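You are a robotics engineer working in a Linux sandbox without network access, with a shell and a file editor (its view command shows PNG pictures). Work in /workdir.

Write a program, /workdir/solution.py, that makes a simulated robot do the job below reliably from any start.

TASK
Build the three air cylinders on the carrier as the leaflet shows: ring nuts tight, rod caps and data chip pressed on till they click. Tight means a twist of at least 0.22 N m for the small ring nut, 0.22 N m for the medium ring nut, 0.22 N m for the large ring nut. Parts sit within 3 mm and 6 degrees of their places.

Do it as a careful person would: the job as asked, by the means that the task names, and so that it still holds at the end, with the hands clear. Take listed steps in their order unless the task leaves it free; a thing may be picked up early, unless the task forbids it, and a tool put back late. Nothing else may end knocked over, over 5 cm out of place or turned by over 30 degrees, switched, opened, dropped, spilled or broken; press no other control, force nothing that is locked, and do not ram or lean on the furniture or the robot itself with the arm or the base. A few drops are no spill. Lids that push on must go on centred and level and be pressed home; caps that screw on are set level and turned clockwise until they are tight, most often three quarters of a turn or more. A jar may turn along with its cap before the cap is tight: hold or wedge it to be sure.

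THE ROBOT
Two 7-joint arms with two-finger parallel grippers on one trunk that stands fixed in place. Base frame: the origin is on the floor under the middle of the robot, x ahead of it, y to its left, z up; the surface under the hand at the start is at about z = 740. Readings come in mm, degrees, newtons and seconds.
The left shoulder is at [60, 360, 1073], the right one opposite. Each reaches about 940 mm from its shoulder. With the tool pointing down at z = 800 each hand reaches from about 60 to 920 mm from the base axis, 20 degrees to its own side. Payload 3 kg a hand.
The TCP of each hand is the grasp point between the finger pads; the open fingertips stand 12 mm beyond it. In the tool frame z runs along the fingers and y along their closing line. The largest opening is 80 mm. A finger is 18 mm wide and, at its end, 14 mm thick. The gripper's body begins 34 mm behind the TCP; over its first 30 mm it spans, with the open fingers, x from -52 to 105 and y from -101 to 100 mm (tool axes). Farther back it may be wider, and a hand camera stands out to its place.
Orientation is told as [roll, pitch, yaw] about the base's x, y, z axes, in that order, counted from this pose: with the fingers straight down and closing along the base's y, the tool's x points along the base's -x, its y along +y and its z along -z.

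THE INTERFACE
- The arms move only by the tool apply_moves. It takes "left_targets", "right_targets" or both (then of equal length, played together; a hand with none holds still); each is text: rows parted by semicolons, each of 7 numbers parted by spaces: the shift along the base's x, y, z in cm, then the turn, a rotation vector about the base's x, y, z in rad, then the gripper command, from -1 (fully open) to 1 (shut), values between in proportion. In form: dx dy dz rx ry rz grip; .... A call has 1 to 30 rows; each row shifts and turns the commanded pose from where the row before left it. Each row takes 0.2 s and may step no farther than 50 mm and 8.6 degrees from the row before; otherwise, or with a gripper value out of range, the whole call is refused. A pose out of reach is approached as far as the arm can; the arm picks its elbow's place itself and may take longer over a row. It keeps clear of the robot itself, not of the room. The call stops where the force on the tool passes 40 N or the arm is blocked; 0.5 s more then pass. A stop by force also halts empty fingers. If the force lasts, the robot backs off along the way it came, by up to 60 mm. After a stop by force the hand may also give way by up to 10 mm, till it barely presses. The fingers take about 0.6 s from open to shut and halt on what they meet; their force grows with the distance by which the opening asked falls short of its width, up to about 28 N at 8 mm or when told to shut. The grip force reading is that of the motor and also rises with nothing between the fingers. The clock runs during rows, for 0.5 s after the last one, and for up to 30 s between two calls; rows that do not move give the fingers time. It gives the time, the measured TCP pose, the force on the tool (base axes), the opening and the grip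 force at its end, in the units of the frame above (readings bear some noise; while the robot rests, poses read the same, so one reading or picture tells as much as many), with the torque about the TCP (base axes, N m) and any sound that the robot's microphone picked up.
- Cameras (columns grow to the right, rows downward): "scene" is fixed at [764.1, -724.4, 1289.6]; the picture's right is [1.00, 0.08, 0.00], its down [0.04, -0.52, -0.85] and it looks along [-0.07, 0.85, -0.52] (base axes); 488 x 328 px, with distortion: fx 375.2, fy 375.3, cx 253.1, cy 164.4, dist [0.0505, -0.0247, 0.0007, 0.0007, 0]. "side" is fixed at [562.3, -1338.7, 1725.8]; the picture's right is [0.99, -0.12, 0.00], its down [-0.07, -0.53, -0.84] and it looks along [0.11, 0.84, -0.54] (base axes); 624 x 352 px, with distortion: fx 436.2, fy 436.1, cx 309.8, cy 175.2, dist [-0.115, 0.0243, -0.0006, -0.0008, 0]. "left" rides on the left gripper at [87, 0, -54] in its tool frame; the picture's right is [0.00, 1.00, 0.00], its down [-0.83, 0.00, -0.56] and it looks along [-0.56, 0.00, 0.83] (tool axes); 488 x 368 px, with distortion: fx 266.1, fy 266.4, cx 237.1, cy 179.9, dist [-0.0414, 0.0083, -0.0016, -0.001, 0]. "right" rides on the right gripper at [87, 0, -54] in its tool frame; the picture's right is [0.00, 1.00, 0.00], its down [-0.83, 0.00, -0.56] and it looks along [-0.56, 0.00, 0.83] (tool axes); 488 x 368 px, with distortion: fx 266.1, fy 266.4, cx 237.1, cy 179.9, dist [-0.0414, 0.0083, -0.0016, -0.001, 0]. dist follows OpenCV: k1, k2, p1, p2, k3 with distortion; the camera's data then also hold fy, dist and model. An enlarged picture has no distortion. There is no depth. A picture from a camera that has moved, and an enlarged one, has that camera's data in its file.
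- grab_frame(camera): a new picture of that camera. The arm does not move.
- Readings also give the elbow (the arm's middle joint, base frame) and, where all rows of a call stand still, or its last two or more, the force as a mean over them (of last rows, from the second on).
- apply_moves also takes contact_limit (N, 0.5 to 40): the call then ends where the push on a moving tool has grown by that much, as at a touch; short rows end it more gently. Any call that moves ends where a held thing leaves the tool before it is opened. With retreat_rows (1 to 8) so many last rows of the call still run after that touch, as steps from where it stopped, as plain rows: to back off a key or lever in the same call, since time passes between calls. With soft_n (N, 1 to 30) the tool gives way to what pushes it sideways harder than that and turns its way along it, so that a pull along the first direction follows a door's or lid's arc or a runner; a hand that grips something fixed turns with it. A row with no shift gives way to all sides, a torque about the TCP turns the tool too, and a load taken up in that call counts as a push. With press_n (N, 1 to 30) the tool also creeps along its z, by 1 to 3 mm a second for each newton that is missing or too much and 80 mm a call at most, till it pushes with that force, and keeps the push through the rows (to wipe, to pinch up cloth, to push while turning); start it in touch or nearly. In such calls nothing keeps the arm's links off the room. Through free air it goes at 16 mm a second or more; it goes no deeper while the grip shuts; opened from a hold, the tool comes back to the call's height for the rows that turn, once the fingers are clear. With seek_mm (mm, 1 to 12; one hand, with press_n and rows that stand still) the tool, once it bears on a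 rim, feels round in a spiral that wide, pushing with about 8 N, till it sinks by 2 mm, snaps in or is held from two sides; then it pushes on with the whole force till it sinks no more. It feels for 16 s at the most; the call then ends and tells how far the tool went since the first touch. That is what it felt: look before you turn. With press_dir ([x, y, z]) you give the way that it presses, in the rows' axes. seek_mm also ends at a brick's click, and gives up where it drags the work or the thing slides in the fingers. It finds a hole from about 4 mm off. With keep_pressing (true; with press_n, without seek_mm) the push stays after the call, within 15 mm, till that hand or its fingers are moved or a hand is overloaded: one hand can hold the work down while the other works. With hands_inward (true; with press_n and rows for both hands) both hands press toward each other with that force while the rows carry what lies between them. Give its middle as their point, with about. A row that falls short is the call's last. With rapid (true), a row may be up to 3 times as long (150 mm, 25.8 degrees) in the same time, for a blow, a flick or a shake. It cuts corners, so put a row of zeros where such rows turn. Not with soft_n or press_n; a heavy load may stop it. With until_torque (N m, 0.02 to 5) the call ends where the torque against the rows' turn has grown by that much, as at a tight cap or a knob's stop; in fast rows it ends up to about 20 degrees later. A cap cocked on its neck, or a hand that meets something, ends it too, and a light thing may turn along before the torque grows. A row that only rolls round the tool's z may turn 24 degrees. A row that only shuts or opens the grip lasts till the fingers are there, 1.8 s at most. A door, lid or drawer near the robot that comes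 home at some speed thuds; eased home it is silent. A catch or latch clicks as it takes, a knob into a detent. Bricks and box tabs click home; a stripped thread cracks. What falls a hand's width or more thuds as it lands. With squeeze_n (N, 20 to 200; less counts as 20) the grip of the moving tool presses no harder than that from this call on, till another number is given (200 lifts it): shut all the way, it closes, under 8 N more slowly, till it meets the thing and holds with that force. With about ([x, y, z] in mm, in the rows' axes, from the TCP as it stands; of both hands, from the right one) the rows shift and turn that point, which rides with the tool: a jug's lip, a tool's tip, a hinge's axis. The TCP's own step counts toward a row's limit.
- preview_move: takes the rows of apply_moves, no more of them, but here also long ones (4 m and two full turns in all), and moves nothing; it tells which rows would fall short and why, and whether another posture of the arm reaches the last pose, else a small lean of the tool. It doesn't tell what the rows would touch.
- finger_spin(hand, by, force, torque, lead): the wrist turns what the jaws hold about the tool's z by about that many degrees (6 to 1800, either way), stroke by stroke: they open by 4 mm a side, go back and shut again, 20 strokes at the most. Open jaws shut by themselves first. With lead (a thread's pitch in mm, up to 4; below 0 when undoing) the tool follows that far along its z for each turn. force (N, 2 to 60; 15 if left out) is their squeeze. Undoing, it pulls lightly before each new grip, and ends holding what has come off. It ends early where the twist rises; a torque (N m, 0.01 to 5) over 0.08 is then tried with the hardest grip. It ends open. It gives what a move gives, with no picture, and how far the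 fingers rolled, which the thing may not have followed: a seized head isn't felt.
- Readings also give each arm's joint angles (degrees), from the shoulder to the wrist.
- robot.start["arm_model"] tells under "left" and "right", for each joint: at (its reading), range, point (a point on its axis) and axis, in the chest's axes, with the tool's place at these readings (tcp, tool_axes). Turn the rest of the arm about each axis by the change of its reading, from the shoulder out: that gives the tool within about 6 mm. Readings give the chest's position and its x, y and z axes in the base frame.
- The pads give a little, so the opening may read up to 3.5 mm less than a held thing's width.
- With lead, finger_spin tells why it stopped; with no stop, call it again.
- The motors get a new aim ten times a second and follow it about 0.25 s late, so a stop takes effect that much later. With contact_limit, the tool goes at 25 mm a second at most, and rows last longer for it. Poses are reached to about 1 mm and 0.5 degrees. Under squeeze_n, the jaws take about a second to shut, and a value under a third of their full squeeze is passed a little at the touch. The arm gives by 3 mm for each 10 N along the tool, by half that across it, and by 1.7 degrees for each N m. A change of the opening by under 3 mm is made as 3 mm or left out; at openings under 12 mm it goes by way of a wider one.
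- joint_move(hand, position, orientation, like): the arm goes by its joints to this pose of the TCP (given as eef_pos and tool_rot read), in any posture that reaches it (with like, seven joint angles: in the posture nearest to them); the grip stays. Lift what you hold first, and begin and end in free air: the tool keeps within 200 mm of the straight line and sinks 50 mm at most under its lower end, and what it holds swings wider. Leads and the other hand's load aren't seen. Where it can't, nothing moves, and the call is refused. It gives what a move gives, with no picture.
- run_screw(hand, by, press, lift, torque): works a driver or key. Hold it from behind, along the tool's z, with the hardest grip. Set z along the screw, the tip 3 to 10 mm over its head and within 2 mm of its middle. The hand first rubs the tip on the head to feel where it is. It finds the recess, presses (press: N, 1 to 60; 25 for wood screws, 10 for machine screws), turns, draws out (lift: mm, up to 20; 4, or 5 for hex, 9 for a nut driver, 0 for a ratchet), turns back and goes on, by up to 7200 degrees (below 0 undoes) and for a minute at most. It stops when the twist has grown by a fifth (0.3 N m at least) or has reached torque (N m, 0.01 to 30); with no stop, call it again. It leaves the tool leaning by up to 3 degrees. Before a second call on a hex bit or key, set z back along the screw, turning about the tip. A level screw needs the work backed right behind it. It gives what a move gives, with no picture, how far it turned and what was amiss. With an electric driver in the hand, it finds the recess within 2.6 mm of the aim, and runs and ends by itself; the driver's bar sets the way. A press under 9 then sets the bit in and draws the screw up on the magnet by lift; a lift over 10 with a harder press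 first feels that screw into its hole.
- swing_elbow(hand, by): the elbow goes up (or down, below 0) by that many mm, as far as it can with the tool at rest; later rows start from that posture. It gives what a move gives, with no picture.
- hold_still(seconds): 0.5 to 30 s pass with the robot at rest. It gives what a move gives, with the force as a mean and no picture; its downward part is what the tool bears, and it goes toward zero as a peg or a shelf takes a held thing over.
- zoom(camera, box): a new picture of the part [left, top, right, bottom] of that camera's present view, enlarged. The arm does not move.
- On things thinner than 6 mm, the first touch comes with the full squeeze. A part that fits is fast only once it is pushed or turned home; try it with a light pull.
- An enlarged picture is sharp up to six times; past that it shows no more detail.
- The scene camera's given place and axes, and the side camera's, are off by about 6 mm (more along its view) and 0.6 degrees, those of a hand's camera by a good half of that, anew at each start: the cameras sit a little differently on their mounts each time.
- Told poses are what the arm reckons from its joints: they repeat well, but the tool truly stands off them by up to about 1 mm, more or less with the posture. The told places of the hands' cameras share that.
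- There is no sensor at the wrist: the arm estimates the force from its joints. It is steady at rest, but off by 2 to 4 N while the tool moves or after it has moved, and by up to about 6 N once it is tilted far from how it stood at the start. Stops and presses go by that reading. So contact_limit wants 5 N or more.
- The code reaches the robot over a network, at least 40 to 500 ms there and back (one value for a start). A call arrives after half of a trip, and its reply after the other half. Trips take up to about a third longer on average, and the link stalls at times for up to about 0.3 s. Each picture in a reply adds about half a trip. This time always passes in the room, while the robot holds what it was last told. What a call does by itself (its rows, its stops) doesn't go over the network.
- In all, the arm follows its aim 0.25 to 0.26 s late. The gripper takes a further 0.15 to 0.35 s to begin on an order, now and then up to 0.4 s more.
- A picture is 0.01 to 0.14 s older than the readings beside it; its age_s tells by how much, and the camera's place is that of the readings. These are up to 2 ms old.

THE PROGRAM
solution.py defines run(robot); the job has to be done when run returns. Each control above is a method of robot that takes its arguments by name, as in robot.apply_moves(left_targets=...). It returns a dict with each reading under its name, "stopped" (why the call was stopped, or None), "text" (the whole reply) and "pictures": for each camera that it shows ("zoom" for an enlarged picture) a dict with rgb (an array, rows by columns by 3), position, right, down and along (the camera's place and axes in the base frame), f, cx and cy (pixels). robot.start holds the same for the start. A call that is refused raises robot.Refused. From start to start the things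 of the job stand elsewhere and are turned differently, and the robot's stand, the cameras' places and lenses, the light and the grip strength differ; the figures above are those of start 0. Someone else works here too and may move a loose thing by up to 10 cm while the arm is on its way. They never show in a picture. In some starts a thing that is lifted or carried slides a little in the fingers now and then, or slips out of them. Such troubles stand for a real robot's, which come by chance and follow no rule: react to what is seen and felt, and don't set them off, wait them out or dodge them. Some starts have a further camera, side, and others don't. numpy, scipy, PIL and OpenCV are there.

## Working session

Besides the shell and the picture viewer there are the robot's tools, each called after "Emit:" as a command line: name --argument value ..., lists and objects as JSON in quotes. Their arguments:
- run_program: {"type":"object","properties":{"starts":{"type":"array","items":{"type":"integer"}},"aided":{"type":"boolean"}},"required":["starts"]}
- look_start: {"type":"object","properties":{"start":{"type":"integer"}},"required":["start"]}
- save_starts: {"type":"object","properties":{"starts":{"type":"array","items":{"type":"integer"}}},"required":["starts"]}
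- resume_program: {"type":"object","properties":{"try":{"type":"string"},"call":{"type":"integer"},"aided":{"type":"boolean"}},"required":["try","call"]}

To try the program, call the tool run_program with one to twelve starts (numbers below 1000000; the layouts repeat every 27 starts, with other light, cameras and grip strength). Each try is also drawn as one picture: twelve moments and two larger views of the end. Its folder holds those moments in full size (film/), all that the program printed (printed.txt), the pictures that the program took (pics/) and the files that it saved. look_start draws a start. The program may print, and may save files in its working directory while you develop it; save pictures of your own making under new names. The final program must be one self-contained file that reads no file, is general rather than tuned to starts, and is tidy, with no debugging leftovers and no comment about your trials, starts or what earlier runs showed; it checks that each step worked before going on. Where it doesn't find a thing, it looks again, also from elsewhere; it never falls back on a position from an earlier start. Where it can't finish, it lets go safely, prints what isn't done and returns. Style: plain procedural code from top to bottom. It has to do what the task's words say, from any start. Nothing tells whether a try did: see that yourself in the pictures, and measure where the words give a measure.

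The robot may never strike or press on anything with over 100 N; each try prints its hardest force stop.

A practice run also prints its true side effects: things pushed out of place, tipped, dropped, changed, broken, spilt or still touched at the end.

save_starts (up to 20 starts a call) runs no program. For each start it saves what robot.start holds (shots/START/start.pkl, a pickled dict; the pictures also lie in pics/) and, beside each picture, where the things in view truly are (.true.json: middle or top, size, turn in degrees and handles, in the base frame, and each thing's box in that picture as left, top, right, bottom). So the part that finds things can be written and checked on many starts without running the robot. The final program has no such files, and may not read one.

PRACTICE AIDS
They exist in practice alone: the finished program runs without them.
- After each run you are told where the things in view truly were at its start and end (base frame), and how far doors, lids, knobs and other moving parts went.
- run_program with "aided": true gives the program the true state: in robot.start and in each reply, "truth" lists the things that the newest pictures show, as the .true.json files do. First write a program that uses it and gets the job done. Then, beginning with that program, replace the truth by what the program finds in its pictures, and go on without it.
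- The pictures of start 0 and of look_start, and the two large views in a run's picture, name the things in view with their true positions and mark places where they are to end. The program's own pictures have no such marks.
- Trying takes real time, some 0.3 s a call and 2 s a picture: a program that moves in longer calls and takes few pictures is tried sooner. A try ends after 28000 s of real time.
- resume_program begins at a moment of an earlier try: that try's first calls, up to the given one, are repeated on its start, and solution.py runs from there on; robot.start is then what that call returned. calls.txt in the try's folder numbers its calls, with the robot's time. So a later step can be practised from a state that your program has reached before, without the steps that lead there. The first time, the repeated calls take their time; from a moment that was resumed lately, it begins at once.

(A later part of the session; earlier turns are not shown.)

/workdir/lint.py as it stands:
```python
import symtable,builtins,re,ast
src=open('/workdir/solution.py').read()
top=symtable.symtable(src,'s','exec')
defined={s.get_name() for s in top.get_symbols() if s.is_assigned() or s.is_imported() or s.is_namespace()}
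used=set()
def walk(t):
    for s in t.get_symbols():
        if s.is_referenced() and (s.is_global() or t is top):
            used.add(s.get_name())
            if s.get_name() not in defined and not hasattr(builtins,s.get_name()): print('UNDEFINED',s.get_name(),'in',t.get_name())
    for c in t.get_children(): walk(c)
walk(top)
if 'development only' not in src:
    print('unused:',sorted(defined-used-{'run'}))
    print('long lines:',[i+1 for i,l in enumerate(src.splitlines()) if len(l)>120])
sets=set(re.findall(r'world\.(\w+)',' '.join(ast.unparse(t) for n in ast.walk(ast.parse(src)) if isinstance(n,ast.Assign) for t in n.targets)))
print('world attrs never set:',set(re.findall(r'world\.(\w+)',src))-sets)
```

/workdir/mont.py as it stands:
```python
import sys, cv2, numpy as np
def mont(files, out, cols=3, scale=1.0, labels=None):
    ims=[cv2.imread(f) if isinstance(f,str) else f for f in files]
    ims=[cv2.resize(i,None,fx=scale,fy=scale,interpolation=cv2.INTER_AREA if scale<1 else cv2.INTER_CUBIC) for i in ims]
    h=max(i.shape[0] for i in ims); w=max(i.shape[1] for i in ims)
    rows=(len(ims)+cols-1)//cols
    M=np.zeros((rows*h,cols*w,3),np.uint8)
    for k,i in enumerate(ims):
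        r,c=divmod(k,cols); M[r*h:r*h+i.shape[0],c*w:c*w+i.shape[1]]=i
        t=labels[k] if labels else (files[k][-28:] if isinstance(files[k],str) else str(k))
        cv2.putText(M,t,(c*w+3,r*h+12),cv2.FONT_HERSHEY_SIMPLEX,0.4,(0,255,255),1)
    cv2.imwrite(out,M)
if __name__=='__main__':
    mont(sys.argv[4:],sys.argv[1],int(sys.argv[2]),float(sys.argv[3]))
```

View /tmp/m.png

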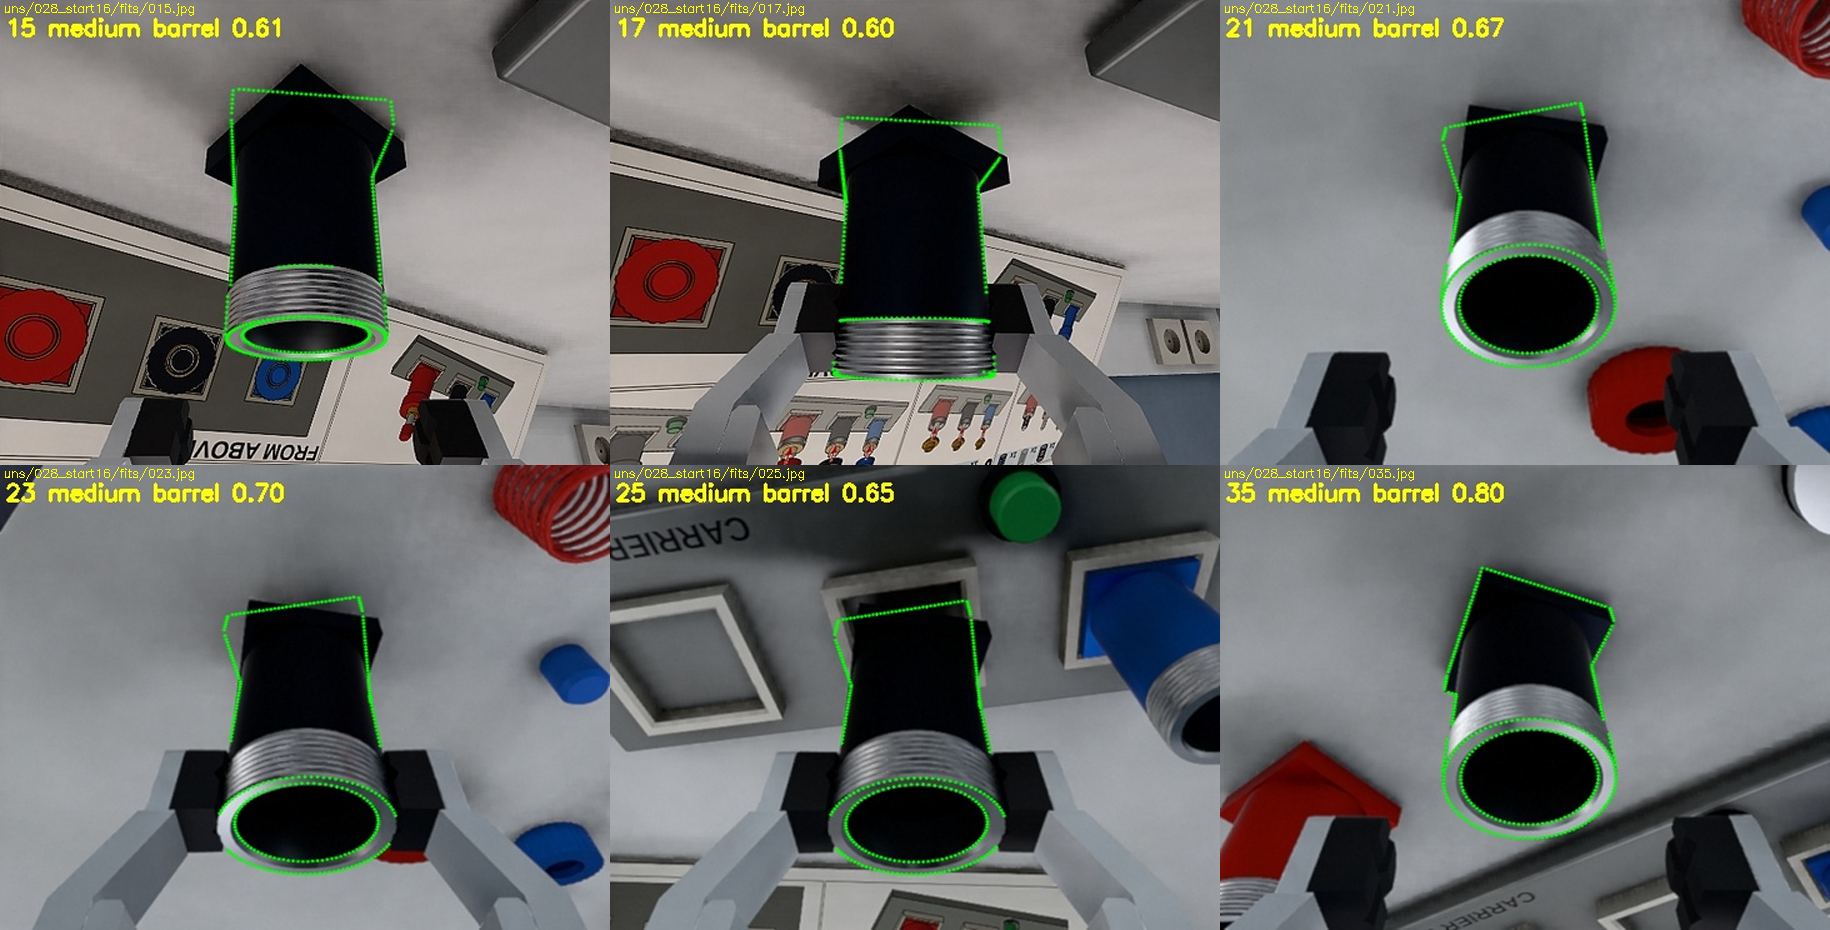

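```bash
cd /workdir && grep -n 'medium ring nut sup' runs/027_start2/log.txt | head -8; python3 mont.py /tmp/m.png 4 0.95 runs/027_start3/fits/0{33,35,36,21}.jpg runs/027_start1/fits/00{7,9,1}.jpg runs/027_start2/fits/005.jpg  runs/027_start2/fits/02{0,3,6,7}.jpg
```

```text
12:   fit 5 medium ring nut sup=0.71 pos=[649.35 570.59 739.87] d=[ 0.01 -1.1  -0.  ] tilt=[ 0. -0.] yaw=-116.5
13:   fit 6 medium ring nut sup=0.54 pos=[649.9  569.92 739.87] d=[ 0.27  0.1  -0.  ] tilt=[ 0. -0.] yaw=-116.5
32:   fit 19 medium ring nut sup=0.70 pos=[604.32 570.73 739.87] d=[ 0.82 -0.77 -0.  ] tilt=[-0.  0.] yaw=168.8
33:   fit 20 medium ring nut sup=0.28 pos=[604.6  572.48 764.07] d=[ 0.75  1.04 -0.  ] tilt=[-56.47   9.69] yaw=-10.2
34:   fit 21 medium ring nut sup=0.69 pos=[604.42 570.72 755.87] d=[-2.08  0.72 -0.  ] tilt=[ 0. -0.] yaw=-11.5
41:   fit 25 medium ring nut sup=0.72 pos=[603.98 569.97 739.87] d=[-0.34 -0.75 -0.  ] tilt=[ 0. -0.] yaw=168.8
42:   fit 26 medium ring nut sup=0.66 pos=[604.16 567.84 739.86] d=[-0.47 -0.46 -0.  ] tilt=[ 0. -0.] yaw=168.8
```

View /tmp/m.png

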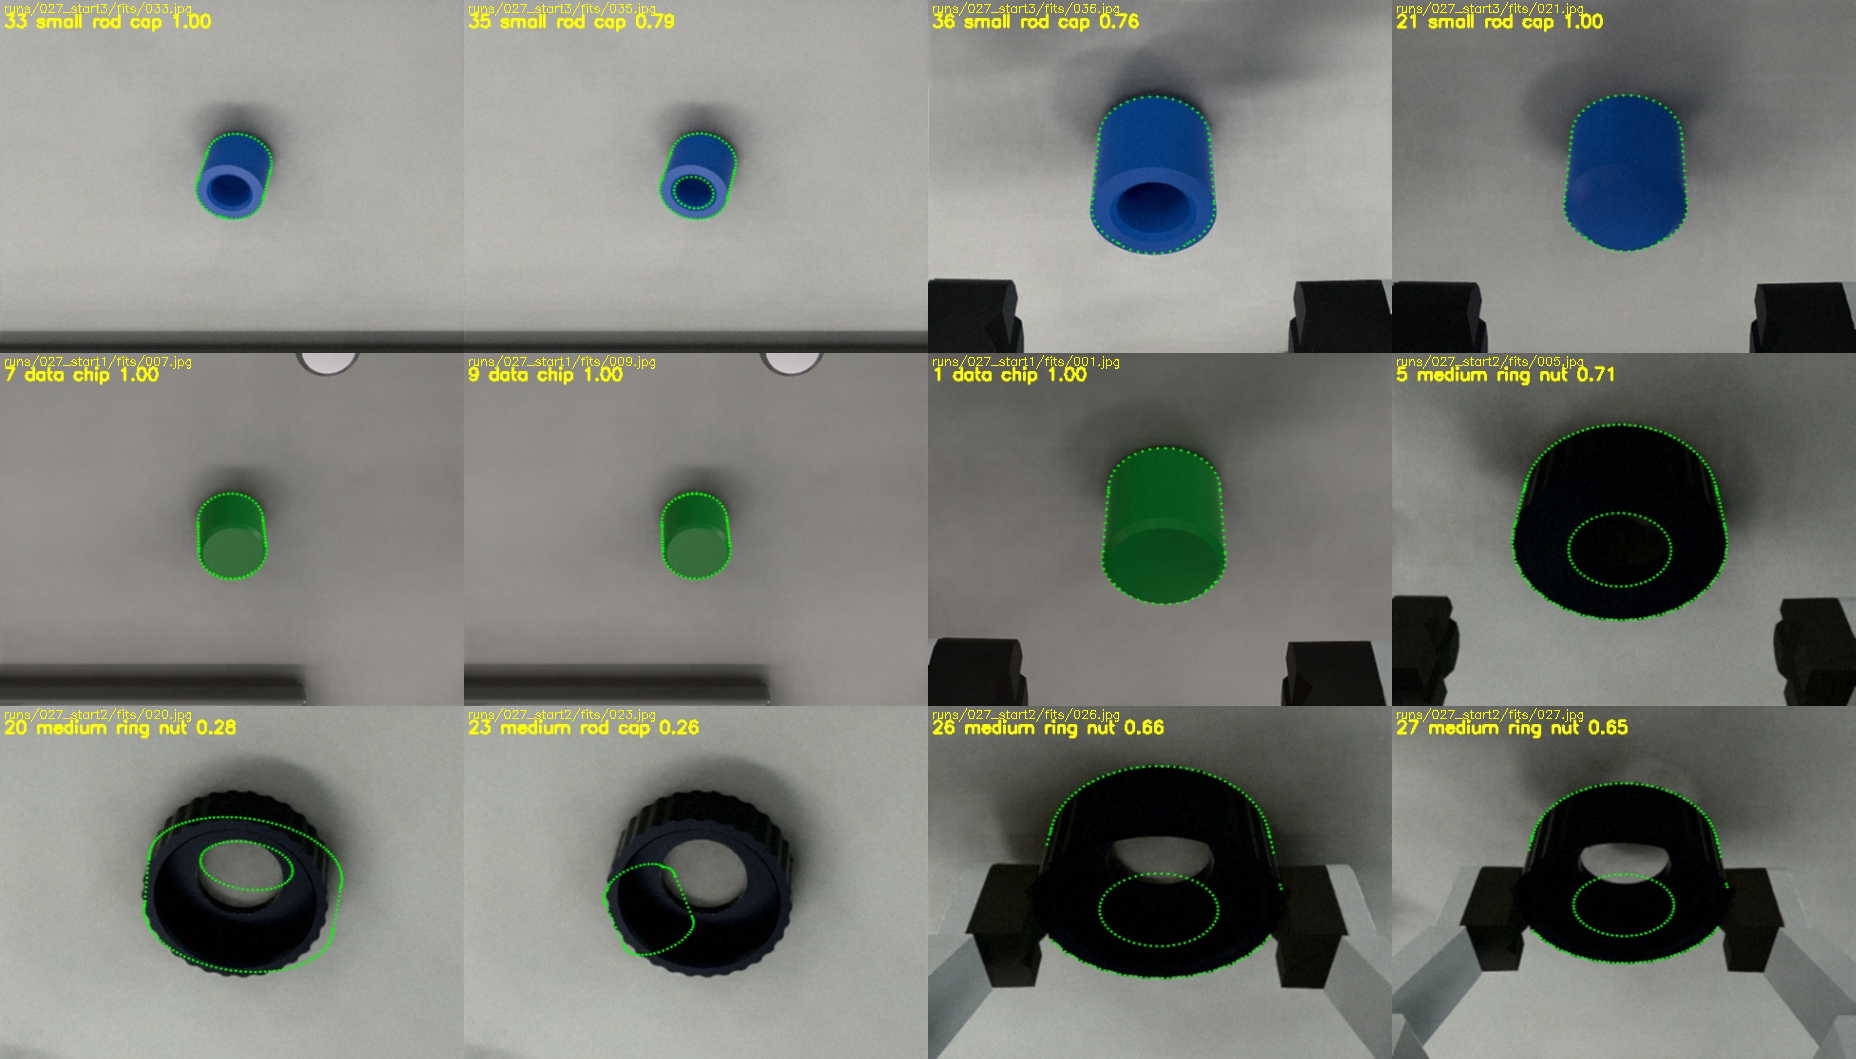

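```bash
cd /workdir; for i in 2 15 16 21; do stat -c '%y %n' runs/028_start$i/solution.py runs/028_start$i/state_survey.pkl runs/028_start$i/log.txt; done; grep -A40 'LOST large guide' runs/028_start21/log.txt | grep 'bush' | cut -c1-170 | head -20
```

```text
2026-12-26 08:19:27.957403520 +0000 runs/028_start2/solution.py
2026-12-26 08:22:07.538713035 +0000 runs/028_start2/state_survey.pkl
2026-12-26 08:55:12.437315729 +0000 runs/028_start2/log.txt
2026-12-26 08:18:46.504703331 +0000 runs/028_start15/solution.py
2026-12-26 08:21:17.651169407 +0000 runs/028_start15/state_survey.pkl
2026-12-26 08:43:33.689344076 +0000 runs/028_start15/log.txt
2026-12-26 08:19:29.638188955 +0000 runs/028_start16/solution.py
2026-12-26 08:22:19.896463429 +0000 runs/028_start16/state_survey.pkl
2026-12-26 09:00:42.581331512 +0000 runs/028_start16/log.txt
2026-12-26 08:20:00.461214763 +0000 runs/028_start21/solution.py
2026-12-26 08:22:16.327225201 +0000 runs/028_start21/state_survey.pkl
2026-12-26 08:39:05.669269511 +0000 runs/028_start21/log.txt
!!! LOST large guide bush [779.52 231.5  890.14] [330] t=494.0 [779.6 231.6 913.9  13.8   0.1] F=[-1.3, 1.3, 0.9] M=[0.14, -0.17, -0.03] j=[2, 43, 11, 80, -9, 59, 29] w=0
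   T {'name': 'large guide bush', 'centre': [780.0, 305.0, 757.0], 'size': [47.0, 47.0, 22.0], 'yaw': -139.0, 'tilt': 23, 'foot_top_z': [734.0, 781.0]}
   fit 90 large guide bush sup=0.00 pos=[814.   142.5  739.85] d=[0. 0. 0.] tilt=[0. 0.] yaw=158.6
   fit 91 large guide bush sup=0.00 pos=[800.44 148.33 763.47] d=[-1.17 -0.21 -0.  ] tilt=[ 41.2 -15.5] yaw=159.4
   fit 92 large guide bush sup=0.00 pos=[809.5  144.   761.85] d=[0. 0. 0.] tilt=[-0.  0.] yaw=-21.4
   fit 93 large guide bush sup=0.00 pos=[815.67 242.49 739.85] d=[-1.33 -2.01 -0.  ] tilt=[0. 0.] yaw=-175.7
   fit 94 large guide bush sup=0.36 pos=[796.11 249.13 763.47] d=[-0.96 -0.86 -0.  ] tilt=[ 32.38 -29.83] yaw=137.3
   fit 95 large guide bush sup=0.00 pos=[809.4  242.3  761.85] d=[-1.6  0.8  0. ] tilt=[-0. -0.] yaw=3.6
   fit 96 large guide bush sup=0.26 pos=[785.23 309.46 739.85] d=[-1.27  2.46 -0.  ] tilt=[-0.  0.] yaw=-157.5
   fit 97 large guide bush sup=0.31 pos=[779.8  308.49 763.47] d=[1.05 0.64 0.  ] tilt=[ -8.   -43.29] yaw=79.5
   fit 98 large guide bush sup=0.22 pos=[781.91 308.02 761.85] d=[-0.09  1.02  0.  ] tilt=[ 0. -0.] yaw=23.0
   fit 99 large guide bush sup=0.25 pos=[784.81 309.8  739.85] d=[-1.19  2.3   0.  ] tilt=[-0.  0.] yaw=-157.3
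   fit 100 large guide bush sup=0.31 pos=[779.94 308.55 763.47] d=[1.71 0.18 0.  ] tilt=[-10.26 -42.81] yaw=76.5
   fit 101 large guide bush sup=0.18 pos=[781.91 308.06 761.85] d=[-1.09  0.56 -0.  ] tilt=[0. 0.] yaw=23.0
   fit 102 large guide bush sup=0.25 pos=[784.9  309.71 739.85] d=[-0.6   2.71  0.  ] tilt=[-0.  0.] yaw=-157.4
   fit 103 large guide bush sup=0.29 pos=[779.84 308.51 763.47] d=[0.57 0.65 0.  ] tilt=[ -8.14 -43.26] yaw=79.3
   fit 104 large guide bush sup=0.21 pos=[783.58 306.77 761.85] d=[ 1.08 -0.23  0.  ] tilt=[ 0. -0.] yaw=22.9
   fit 105 large guide bush sup=0.00 pos=[814.   142.5  739.85] d=[0. 0. 0.] tilt=[0. 0.] yaw=158.6
   fit 106 large guide bush sup=0.00 pos=[800.45 148.33 763.47] d=[-1.16 -0.22 -0.  ] tilt=[ 41.19 -15.52] yaw=159.3
   fit 107 large guide bush sup=0.00 pos=[809.5  144.   761.85] d=[0. 0. 0.] tilt=[-0.  0.] yaw=-21.4
```

```bash
cd /workdir && ls && cat mk.sh && wc -l src/*.py && cat src/10_head.py
```

```text
__pycache__
bak
calt.py
dev.py
dims.py
dims2.py
dv.py
fk1.py
geo.py
last.sh
lint.py
map1.py
mk.sh
mont.py
off.py
ov1.py
pics
reach1.py
runs
seq1.py
shots
showlog.py
solution.py
spins.py
src
start0
sv1.py
sv2.py
t1.py
tmp
tr.py
tri.py
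x1.py
x10.py
x11.py
x2.py
x3.py
x4.py
x5.py
x6.py
x7.py
x8.py
x9.py
xd.py
xlib.py
#!/bin/bash
cd /workdir; cat src/*.py "$@" > solution.py; python3 -m py_compile solution.py && wc -l solution.py
python3 lint.py
  226 src/10_head.py
  310 src/20_vision.py
   94 src/30_motion.py
  211 src/40_plan.py
   70 src/45_calib.py
  209 src/47_survey.py
  225 src/50_handle.py
  208 src/60_build.py
   57 src/90_run.py
 1610 total
"""Builds three air cylinders on their carrier, step by step as the leaflet shows.

The hand cameras are calibrated on the carrier and find every part by its known shape. The left
hand fits the parts; one that it cannot take upright is first set down within its reach.
Lengths are in mm and angles in degrees. A hand's pose is [x, y, z, yaw, pitch]: the fingers always
close along a level line, and a positive pitch points them away from the camera's side.
"""
from types import SimpleNamespace

import cv2
import numpy as np
from scipy.optimize import least_squares
from scipy.spatial.transform import Rotation

# ---------------------------------------------------------------- the kit and the robot

SIZES = ("small", "medium", "large")
BORE = (12.5, 16.0, 20.0)
ROD = (5.0, 6.0, 8.0)
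FOOT_TOP = 10.0
STEPS = ("barrel", "piston", "spring", "guide bush", "ring nut", "rod cap")

# Each colour is a weighting of red, green and blue; EITHER is a step in brightness of any sign.
BLUE, BLACK, RED, BRASS, GREEN, BRIGHT, EITHER = range(7)
WEIGHTS = np.array([[-.7, -.3, 1], [-.34, -.33, -.33], [1, -.5, -.5], [.8, .2, -1], [-.6, 1, -.4],
                    [.34, .33, .33], [.34, .33, .33]], np.float32)

# The carrier's frame has its origin on the table, under the middle pocket.
POCKETS = np.array([[0, 81.75], [0, 0], [0, -91.75]])
POCKET_HALF = (23.5, 27.0, 31.0)
SOCKET = np.array([-44.87, 41.85])
PLATE_MIDDLE, PLATE_HALF = np.array([-9.0, -8.0]), np.array([54.0, 137.0])
PLATE_TOP, SOCKET_TOP, POCKET_TOP = 12.0, 18.5, 20.4

# The leaflet's frame has its origin at the middle of its lower edge.
LEAFLET_HALF, LEAFLET_LENGTH, LEAFLET_SLOPE = 219.0, 309.0, np.radians(60.4)

SHOULDER = {"left": np.array([60.0, 360, 1073]), "right": np.array([60.0, -360, 1073])}
UPPER_ARM, FOREARM = 327.0, 393.0
SIDE = {"left": 1, "right": -1}
OTHER = {"left": "right", "right": "left"}
LOOKOUTS = (("left", 640, 520, 0), ("left", 740, 420, 20), ("right", 690, -200, -15), ("right", 640, 0, 0),
            ("left", 520, 380, 0), ("right", 520, -240, 0), ("left", 600, 140, 0), ("left", 720, 600, -50),
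            ("right", 700, -330, 50), ("left", 740, 250, 50), ("left", 700, 150, -50))
TOOL_DOWN = np.diag([-1.0, 1, -1])
UP = np.array([0.0, 0, 1])

world = SimpleNamespace()


class Trouble(Exception):
    """A step cannot be done."""


class Stuck(Trouble):
    """A part cannot be fitted the way it is held."""


class Lost(Trouble):
    """A part is not where it should be."""

    def __init__(self, part, how):
        super().__init__(f"the {part.name} {how}")
        self.part = part


def make_part(kind, size):
    """A part's shape in its own frame, which has its origin under the middle of its foot.

    solid: stacked cylinders (radius, bottom, top). rings: (radius, height, colour, inward), with
    the way from the edge into that colour as (outward, upward). sides: (radius, bottom, top,
    colour). width and hold: the diameter that the fingers take, and the TCP's height on the part.
    tilts: the ways it can come to rest. waist: the height at which it is taken once it has toppled.
    """
    bore, rod, colour = BORE[size], ROD[size], (BLUE, BLACK, RED)[size]
    part = SimpleNamespace(kind=kind, size=size, name=f"{SIZES[size]} {kind}", colour=colour, foot=0.0,
                           inner=[], tilts=(0, 90, 180), waist=8.0, pos=None, axes=np.eye(3), fitted=False)
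    if kind == "barrel":
        r = bore + 4
        part.foot, part.width, part.hold = bore + 4.9, 2 * r, 57.0
        part.tilts, part.waist = (0, 91), 42.0
        part.solid = [(r - .4, 0, 50), (r, 50, 62)]
        part.rings = []
        part.inner = [(r - .3, 50, colour, (0, -1)), (r - .27, 62, EITHER, (-1, 0)), (bore - .1, 60.8, BLACK, (-1, 0))]
        part.sides = [(r - .4, 11, 49, colour), (r + .15, 51, 61, EITHER)]
    elif kind == "piston":
        r = bore - .4
        part.colour, part.width, part.hold = EITHER, 2 * rod, 88.0
        part.tilts, part.waist = (0, 90 + bearing([83, r - rod])), 60.0
        part.solid = [(r, 0, 12), (rod - .08, 12, 94.8), (rod - 1.25, 94.8, 96)]
        part.rings = [(rod - .08, 94.8, EITHER, (-1, -1))]
        part.inner = [(r + .4, 5.6, BLACK, (0, 1)), (r, 7.9, BLACK, (0, -1)), (r + .1, 12.2, EITHER, (-1, 0)),
                      (rod - 1.25, 96, EITHER, (-1, 0))]
        part.sides = [(rod - .08, 14, 94, EITHER)]
    elif kind == "spring":
        r = rod + 4.05
        part.width, part.hold = 2 * r, 33.0
        part.tilts, part.waist = (0, 90), 20.0
        part.solid = [(r, 2.2, 32.2)]
        part.rings = [(r, 2.2, colour, (-1, 1)), (r, 32.2, colour, (-1, -1))]
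        part.sides = [(r, 3, 31, colour)]
    elif kind == "guide bush":
        r, boss = bore + 3.25, rod + 4.42
        part.colour, part.width, part.hold = BRASS, 2 * boss, 23.0
        part.tilts = (0, 90 + bearing([13, r - boss]), 180)
        part.solid = [(bore - .4, 0, 6), (r, 6, 9), (boss, 9, 22)]
        part.rings = [(r, 6, BRASS, (-1, 1)), (r, 9, BRASS, (-1, -1)), (boss, 22, BRASS, (-1, -1))]
        part.inner = [(rod + .25, 22.1, BLACK, (-1, 0)), (rod + .25, -.1, BLACK, (-1, 0))]
        part.sides = [(boss, 10, 21, BRASS)]
    elif kind == "ring nut":
        r = bore + 8.2
        part.width, part.hold = 2 * r + .6, 21.0
        part.solid = [(r, .5, 16)]
        part.rings = [(r, .5, colour, (-1, 1)), (r, 16, colour, (-1, -1))]
        part.inner = [(rod + 5.6, 16.1, EITHER, (-1, 0)), (bore + 4.3, .4, EITHER, (-1, 0))]
        part.sides = [(r + .05, 1, 15, colour)]
    elif kind == "rod cap":
        r = rod + 3.96
        part.width, part.hold = 2 * r, 17.0
        part.solid = [(r, 0, 15), (r - 1.8, 15, 17)]
        part.rings = [(r, 0, colour, (-1, 1)), (r, 15, colour, (-1, -1)), (r - 1.8, 17, colour, (-1, -1))]
        part.inner = [(rod + .2, -.1, EITHER, (-1, 0))]
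        part.sides = [(r, 1, 14, colour)]
    else:
        part.name, part.colour, part.width, part.hold = kind, GREEN, 18.0, 20.5
        part.solid = [(8.93, 1.2, 16), (8.2, 16, 17)]
        part.rings = [(8.93, 1.2, GREEN, (-1, 1)), (8.93, 16, GREEN, (-1, -1)), (8.2, 17, GREEN, (-1, -1))]
        part.sides = [(8.93, 2, 15, GREEN)]
    part.height = part.solid[-1][2]
    part.radius = max(max(r for r, _, _ in part.solid), part.foot * np.sqrt(2))
    return part


def make_fixture(kind, pos, yaw):
    """The carrier or the leaflet."""
    return SimpleNamespace(kind=kind, name=kind, pos=pos, axes=about_z(yaw), height=2 * POCKET_TOP, radius=120.0,
                           fitted=False)


# ---------------------------------------------------------------- geometry

def unit(v):
    return v / (np.linalg.norm(v, axis=-1, keepdims=True) + 1e-12)


def turn(rotvec):
    return Rotation.from_rotvec(rotvec, degrees=True).as_matrix()


def about_z(angle):
    c, s = np.cos(np.radians(angle)), np.sin(np.radians(angle))
    return np.array([[c, -s, 0], [s, c, 0], [0, 0, 1]])


def bearing(v):
    return np.degrees(np.arctan2(v[1], v[0]))


def wrap(angle, period=360.0):
    return (angle + period / 2) % period - period / 2


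def tool_axes(pose):
    return about_z(pose[3]) @ turn([0, -pose[4], 0]) @ TOOL_DOWN


def middle(part):
    return part.pos + part.axes[:, 2] * part.height / 2


def upright(part):
    return part.axes[2, 2] > .97


def underside(part, axes):
    """How far the part reaches below its origin when it is turned so."""
    slant = np.hypot(axes[0, 2], axes[1, 2])
    return max(r * slant - z * axes[2, 2] for r, *ends in part.solid + [(part.foot, 0, 0)] for z in ends)


def resting(part, tilt, heading):
    """The pose of a part at rest, seen from the spot under its middle: (pos, axes)."""
    axes = about_z(heading) @ turn([0, tilt, 0])
    return np.array([*(-axes[:2, 2] * part.height / 2), underside(part, axes)]), axes


def apart(a, b):
    return np.linalg.norm((a - b)[..., :2], axis=-1)


def on_carrier(xy, height):
    return world.carrier.pos + world.carrier.axes @ np.array([xy[0], xy[1], height])


def cuts_box(low, high, a, b):
    """Which of the segments from a to b pass through an upright box."""
    d = np.where(np.abs(b - a) < 1e-9, 1e-9, b - a)
    t0, t1 = (np.asarray(low) - a) / d, (np.asarray(high) - a) / d
    return np.maximum(np.minimum(t0, t1).max(-1), 0) < np.minimum(np.maximum(t0, t1).min(-1), 1)


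def cuts_part(part, a, b, grow=0.0):
    """Which of the segments from a to b, in the part's frame, pass through it."""
    a, b = np.broadcast_arrays(a, b)
    d = np.where(np.abs(b - a) < 1e-9, 1e-9, b - a)
    nearest = -(a[..., :2] * d[..., :2]).sum(-1) / (d[..., :2] ** 2).sum(-1)
    hit = np.zeros(a.shape[:-1], bool)
    for r, bottom, top in part.solid:
        t0, t1 = (bottom - grow - a[..., 2]) / d[..., 2], (top + grow - a[..., 2]) / d[..., 2]
        t0, t1 = np.maximum(np.minimum(t0, t1), 0), np.minimum(np.maximum(t0, t1), 1)
        t = np.minimum(np.maximum(nearest, t0), t1)[..., None]
        hit |= (t0 < t1) & (((a[..., :2] + t * d[..., :2]) ** 2).sum(-1) < (r + grow) ** 2)
    if part.foot:
        half = part.foot + grow
        hit |= cuts_box([-half, -half, .9 - grow], [half, half, FOOT_TOP + grow], a, b)
    return hit


def finger_boxes(opening):
    """Both fingers as boxes (low corner, high corner) in the tool's frame."""
    h = opening / 2
    one = [([-9, h, -6.3], [9, h + 14.5, 12.2]), ([-10, h + 7, -15], [10, h + 21, -6.3]),
           ([-11, h + 11, -22], [11, h + 25, -15]), ([-11, h, -34], [11, h + 27, -22])]
    return one + [([lo[0], -hi[1], lo[2]], [hi[0], -lo[1], hi[2]]) for lo, hi in one]
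```

```bash
cd /workdir && cat src/20_vision.py
```

```text
# ---------------------------------------------------------------- pictures

def make_view(picture, hand):
    """A hand camera's picture together with the hand's state at that moment."""
    view = SimpleNamespace(rgb=picture["rgb"], hand=hand, opening=opening_of(hand), dist=picture.get("dist"),
                           f=np.array([picture["f"], picture.get("fy", picture["f"])]),
                           centre=np.array([picture["cx"], picture["cy"]]) - .5)
    view.tcp, view.tool = tool_of(hand)
    view.eye, view.axes = mounted(view, world.mount[hand])
    return view


def told_mount(picture, hand):
    """The camera's place and rotation vector in the tool's frame, as the robot tells them."""
    tcp, tool = tool_of(hand)
    axes = np.array([picture["right"], picture["down"], picture["along"]], float)
    return np.concatenate([(picture["position"] - tcp) @ tool,
                           Rotation.from_matrix(tool.T @ axes.T).as_rotvec(degrees=True)])


def mounted(view, mount):
    return view.tcp + view.tool @ mount[:3], (view.tool @ turn(mount[3:6])).T


def project(view, points, camera=None):
    eye, axes = camera or (view.eye, view.axes)
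    p = (points - eye) @ axes.T
    xy = p[..., :2] / np.maximum(p[..., 2:], 1.0)
    if view.dist is not None:
        k1, k2, p1, p2, k3 = view.dist
        x, y = np.moveaxis(np.clip(xy, -1.5, 1.5), -1, 0)
        r = x * x + y * y
        g = 1 + r * (k1 + r * (k2 + r * k3))
        xy = np.stack([x * g + 2 * p1 * x * y + p2 * (r + 2 * x * x),
                       y * g + p1 * (r + 2 * y * y) + 2 * p2 * x * y], -1)
    return xy * view.f + view.centre


def in_picture(view, pixels, border=3):
    rows, columns = view.rgb.shape[:2]
    return ((pixels >= border) & (pixels < np.array([columns, rows]) - 1 - border)).all(-1)


def pixels_per_mm(view, point):
    return view.f[0] / max((point - view.eye) @ view.axes[2], 20.0)


def sample(image, pixels):
    flat = pixels.reshape(-1, 2).astype(np.float32)
    padded = np.pad(flat, ((0, -len(flat) % 1024 or 1024), (0, 0))).reshape(-1, 1024, 2)
    values = cv2.remap(image, padded, None, cv2.INTER_LINEAR, borderMode=cv2.BORDER_REPLICATE)
    return values.reshape(-1, *image.shape[2:])[:len(flat)].reshape(pixels.shape[:-1] + image.shape[2:])


def grab(hand):
    return make_view(world.robot.grab_frame(camera=hand)["pictures"][hand], hand)


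def zoom(hand, box):
    reply = world.robot.zoom(camera=hand, box=[int(round(v)) for v in box])
    return make_view(reply["pictures"]["zoom"], hand)


def look_at(hand, point, radius):
    """An enlarged picture of what lies within the radius of a point."""
    whole = make_view(world.lens[hand], hand)
    size = np.array(whole.rgb.shape[1::-1], float)
    half = size * np.clip(radius * pixels_per_mm(whole, point) / size[1], 1 / 11, 1 / 2)
    centre = np.clip(project(whole, point), half, size - half)
    return zoom(hand, [*(centre - half), *(centre + half)])


# ---------------------------------------------------------------- outlines

def edge_rows(points, tangents, inward, colour):
    """Edge samples as rows: point, tangent, the way into the colour, and the colour."""
    rows = np.empty((len(points), 10))
    rows[:, :3], rows[:, 3:6], rows[:, 6:9], rows[:, 9] = points, tangents, inward, colour
    return rows


def line_edge(a, b, inward, colour, spacing):
    a, b = np.array(a, float), np.array(b, float)
    count = max(2, int(np.linalg.norm(b - a) / spacing))
    return edge_rows(np.linspace(a, b, count), unit(b - a), inward, colour)


def ring_edge(r, z, colour, inward, spacing):
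    a = np.linspace(0, 2 * np.pi, max(12, int(2 * np.pi * r / spacing)), endpoint=False)
    out = np.stack([np.cos(a), np.sin(a), 0 * a], 1)
    return edge_rows(r * out + z * UP, np.cross(UP, out), inward[0] * out + inward[1] * UP, colour)


def square_edge(half, z, colour, rise, spacing):
    sides = [about_z(a) for a in (0, 90, 180, 270)]
    return np.vstack([line_edge(s @ [half, 1.5 - half, z], s @ [half, half - 1.5, z], s @ [-1, 0, rise],
                                colour, spacing) for s in sides])


def hidden(view, points, part):
    """Which of a part's points lie behind a finger or another part, as the camera sees them."""
    eye, ends = (view.eye - view.tcp) @ view.tool, (points - view.tcp) @ view.tool
    result = np.zeros(points.shape[:-1], bool)
    for low, high in finger_boxes(view.opening):
        result |= cuts_box(np.array(low) - .7, np.array(high) + .7, eye, ends)
    for other in world.parts:
        if other.name != part.name and other.pos is not None:
            result |= cuts_part(other, (view.eye - other.pos) @ other.axes, (points - other.pos) @ other.axes, .4)
    return result


def own_outline(part, eye, spacing):
    """The edges that a part shows to an eye at that place in its frame."""
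    contour = [ring_edge(*ring, spacing) for ring in part.rings]
    for r, bottom, top, colour in part.sides:
        spread = np.degrees(np.arccos(min(1.0, r / (np.hypot(eye[0], eye[1]) + 1e-6))))
        for sign in (-1, 1):
            out = about_z(bearing(eye) + sign * spread)[:, 0]
            contour.append(line_edge(r * out + bottom * UP, r * out + top * UP, -out, colour, spacing))
    if part.foot:
        contour += [square_edge(part.foot, z, part.colour, rise, spacing) for z, rise in ((.9, 1), (FOOT_TOP, -1))]
        for x, y in ((1, 1), (1, -1), (-1, 1), (-1, -1)):
            corner = part.foot * np.array([x, y, 0])
            contour.append(line_edge(corner + 1.5 * UP, corner + 9 * UP, [-x, -y, 0], part.colour, spacing))
    contour = np.vstack(contour)
    ray = unit(contour[:, :3] - eye)
    across = unit(np.cross(contour[:, 3:6], ray))
    beside = contour[:, :3] - .25 * across * np.sign((across * contour[:, 6:9]).sum(1))[:, None]
    contour = contour[~cuts_part(part, eye, beside + 150 * ray)]
    if not part.inner:
        return contour
    inner = np.vstack([ring_edge(*ring, spacing) for ring in part.inner])
    lifted = inner[:, :3] + np.where(inner[:, 2:3] > part.height - 1.5, 1.3, 0) * UP
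    return np.vstack([contour, inner[~cuts_part(part, eye, lifted, -.1)]])


def shown_edges(part, eye, spacing):
    if part.kind == "carrier":
        return carrier_outline(eye, 2 * spacing)
    return leaflet_outline(3 * spacing) if part.kind == "leaflet" else own_outline(part, eye, spacing)


def outline(part, pos, axes, view, spacing=1.2):
    """The part's edges that this view can show, in the part's frame."""
    edges = shown_edges(part, (view.eye - pos) @ axes, spacing)
    points = pos + edges[:, :3] @ axes.T
    seen = in_picture(view, project(view, points)) & ~hidden(view, points, part)
    if part.fitted:
        seen &= points[:, 2] > world.table + POCKET_TOP
    return edges[seen]


def leaflet_outline(spacing):
    """The dark panel and the coloured figures in the leaflet's lowest row, in its frame."""
    corners = np.array([[11, -14, 0], [11, -196, 0], [82, -196, 0], [82, -14, 0]], float)
    edges = [line_edge(a, b, corners.mean(0) - (a + b) / 2, BLACK, 2 * spacing)
             for a, b in zip(corners, np.roll(corners, 1, 0))]
    for up, left, r, colour in ((50, -45, 13, BLUE), (50, -159, 18, RED), (55, 146, 9, BLUE), (50, 67, 11, RED)):
        edges.append(ring_edge(r, 0, colour, (-1, 0), spacing))
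        edges[-1][:, :2] += up, left
    edges.append(line_edge([1, -210, 0], [1, 210, 0], [1, 0, 0], BRIGHT, 4 * spacing))
    edges, lean = np.vstack(edges), turn([0, -np.degrees(LEAFLET_SLOPE), 0])
    edges[:, :9] = (edges[:, :9].reshape(-1, 3) @ lean.T).reshape(-1, 9)
    return edges


def carrier_outline(eye, spacing):
    """The pockets' bright rims and the socket's dark outline, in the carrier's frame."""
    edges = []
    for xy, half in zip(POCKETS, POCKET_HALF):
        rim = square_edge(half, POCKET_TOP, BRIGHT, 0, spacing)
        rim[:, :2] += xy
        edges.append(rim)
    ring = ring_edge(12.3, SOCKET_TOP, BLACK, (-1, 0), spacing / 2)
    ring[:, :2] += SOCKET
    return np.vstack(edges + [ring[((eye - ring[:, :3]) * ring[:, 6:9]).sum(1) > 5]])


# ---------------------------------------------------------------- fitting outlines to pictures

def colour_planes(view, blur, part=None):
    """The picture as one plane per colour; a spring's coils are closed up to a solid shape."""
    planes = cv2.GaussianBlur(view.rgb.astype(np.float32), (0, 0), .8) @ WEIGHTS.T
    if part is not None and part.kind == "spring":
        width = int(4.5 * pixels_per_mm(view, middle(part))) | 1
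        disc = cv2.getStructuringElement(cv2.MORPH_ELLIPSE, (width, width))
        planes[..., part.colour] = cv2.morphologyEx(planes[..., part.colour].copy(), cv2.MORPH_CLOSE, disc)
    return cv2.GaussianBlur(planes, (0, 0), blur)


def pick_plane(planes, pixels, colours):
    """Each edge's own colour at its pixels; the edges run along the pixels' first axis."""
    values = np.empty(pixels.shape[:-1], np.float32)
    for colour in np.unique(colours):
        values[colours == colour] = sample(np.ascontiguousarray(planes[..., int(colour)]), pixels[colours == colour])
    return values


def edge_frames(edges, to_pixels):
    """Where the edges fall in the picture, their direction there, and their inward normal."""
    pixels = to_pixels(edges[:, :3])
    along = unit(to_pixels(edges[:, :3] + .1 * edges[:, 3:6]) - pixels)
    normal = along[:, ::-1] * [1, -1]
    inward = ((to_pixels(edges[:, :3] + .1 * edges[:, 6:9]) - pixels) * normal).sum(1)
    return pixels, along, normal * np.where(inward < 0, -1, 1)[:, None]


def trace_edges(planes, edges, to_pixels, reach):
    """The picture's edge nearest to each model edge, within reach (pixels), and whether there is one."""
    pixels, along, normal = edge_frames(edges, to_pixels)
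    steps = np.arange(-reach - 1, reach + 1.01, .5)
    grid = (pixels[:, None, None] + normal[:, None, None] * steps[:, None, None]
            + along[:, None, None] * np.array([-2, 0, 2])[:, None])
    profile = pick_plane(planes, grid, edges[:, 9]).mean(2)
    slope, steps = profile[:, 2:] - profile[:, :-2], steps[1:-1]
    slope = np.where(edges[:, 9:] == EITHER, np.abs(slope), slope)
    grain = np.median(np.abs(planes[::7, 1::7] - planes[::7, :-1:7]), (0, 1))
    floor = np.maximum(1.2, 4 * grain)[edges[:, 9].astype(int), None]
    peak = np.zeros(slope.shape, bool)
    peak[:, 1:-1] = (slope[:, 1:-1] >= slope[:, 2:]) & (slope[:, 1:-1] > slope[:, :-2]) & (slope[:, 1:-1] > floor)
    merit = peak * np.abs(slope) ** .7 * np.exp(-.5 * (steps / (.8 * reach)) ** 2)
    row, k = np.arange(len(edges)), np.clip(merit.argmax(1), 1, len(steps) - 2)
    a, b, c = slope[row, k - 1], slope[row, k], slope[row, k + 1]
    offset = steps[k] + .25 * np.clip((a - c) / np.minimum(a - 2 * b + c, -1e-6), -1, 1)
    return pixels + normal * offset[:, None], normal, peak[row, k]


def refine(targets, x, prior, spread, reaches):
    """Fits parameters so that model edges fall on the pictures' edges.

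    Each target is (planes, pixels per mm, edges_for(x), pixels_for(x, points)). Gives the parameters
    and the share of the model's edges that were found where they belong.
    """
    support = 0.0
    for reach in reaches:
        found, total = [], 0
        for planes, scale, edges_for, pixels_for in targets:
            edges = edges_for(x)
            total += len(edges)
            if len(edges):
                hit, normal, ok = trace_edges(planes, edges, lambda p: pixels_for(x, p), max(2.5, reach * scale))
                found.append((pixels_for, edges[ok, :3], hit[ok], normal[ok] / max(reach * scale / 4, .6)))
        if sum(len(f[1]) for f in found) < 12:
            return x, 0.0

        def misses(y):
            return np.concatenate([((f(y, p) - hit) * normal).sum(1) for f, p, hit, normal in found])

        def residuals(y):
            m = misses(y)
            return np.concatenate([np.sign(m) * np.sqrt(np.log1p(m * m)) * .4, (y - prior) / spread])

        x = least_squares(residuals, x, diff_step=None, x_scale=np.minimum(spread, 1.0), max_nfev=12).x
        support = (np.abs(misses(x)) < 2.2).sum() / total
    return x, support


def edge_scores(planes, edges, to_pixels, pixel_sets, contrast):
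    """How well the edges are borne out at each of several sets of pixels (edges by sets by 2)."""
    normal = edge_frames(edges, to_pixels)[2][:, None]
    slope = (pick_plane(planes, pixel_sets + normal, edges[:, 9])
             - pick_plane(planes, pixel_sets - normal, edges[:, 9])) / contrast
    slope = np.where(edges[:, 9:] == EITHER, np.abs(slope) - .1, np.maximum(slope, 0))
    return (slope / (1 + np.abs(slope))).mean(0)


def fit_part(part, views, spread, frame=None, pivot=None):
    """The part's pose that best explains the views, near its present one: (pos, axes, support).

    spread tells how far it may have shifted along, and turned about, the frame's three axes.
    """
    frame = np.eye(3) if frame is None else frame
    pivot = part.pos if pivot is None else pivot
    spread = np.array(spread, float)

    def placed(x):
        rotation = turn(frame @ x[3:])
        return pivot + rotation @ (part.pos - pivot) + frame @ x[:3], rotation @ part.axes

    def pixels_in(view):
        def pixels_for(x, points):
            pos, axes = placed(x)
            return project(view, pos + points @ axes.T)
        return pixels_for

    x = np.zeros(6)
    sweep = max(part.radius, part.height / 2 * np.linalg.norm(np.cross(part.axes[:, 2], frame[:, 2])))
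    lever = np.array([1, 1, 1] + [57.3 / max(part.height, 25) * 1.5] * 2 + [57.3 / sweep])
    free = max((spread / lever > .5).sum(), 1)
    step = max(.8, (np.prod(np.maximum(4 * spread / lever, 1)) / min(24 ** free, 14000)) ** (1 / free))
    ranges = [np.arange(-int(2 * s / d), int(2 * s / d) + 1) * d for s, d in zip(spread, step * lever)]
    trials = np.stack(np.meshgrid(*ranges), -1).reshape(-1, 6)
    if len(trials) > 1:
        rotations = Rotation.from_rotvec(trials[:, 3:] @ frame.T, degrees=True).as_matrix()
        scores = -.004 * ((trials / spread) ** 2).sum(1)
        for view in views:
            edges = outline(part, part.pos, part.axes, view, 2.5)
            blur = max(.8, .5 * step * pixels_per_mm(view, middle(part)))
            planes, arms = colour_planes(view, blur, part), part.pos + edges[:, :3] @ part.axes.T - pivot
            for some in np.array_split(np.arange(len(trials)), 1 + len(trials) // 1000) if len(edges) else ():
                points = pivot + np.einsum("tij,ej->eti", rotations[some], arms) + trials[some, :3] @ frame.T
                scores[some] += edge_scores(planes, edges, lambda p: pixels_in(view)(x, p), project(view, points),
                                            25 / (blur + 1)) / len(views)
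        x = trials[scores.argmax()]
    targets = [(colour_planes(view, .7, part), pixels_per_mm(view, middle(part)),
                lambda y, view=view: outline(part, *placed(y), view), pixels_in(view)) for view in views]
    x, support = refine(targets, x, np.zeros(6), spread, (1.5 * step, 1.0, .7, .6))
    return (*placed(x), support)
```

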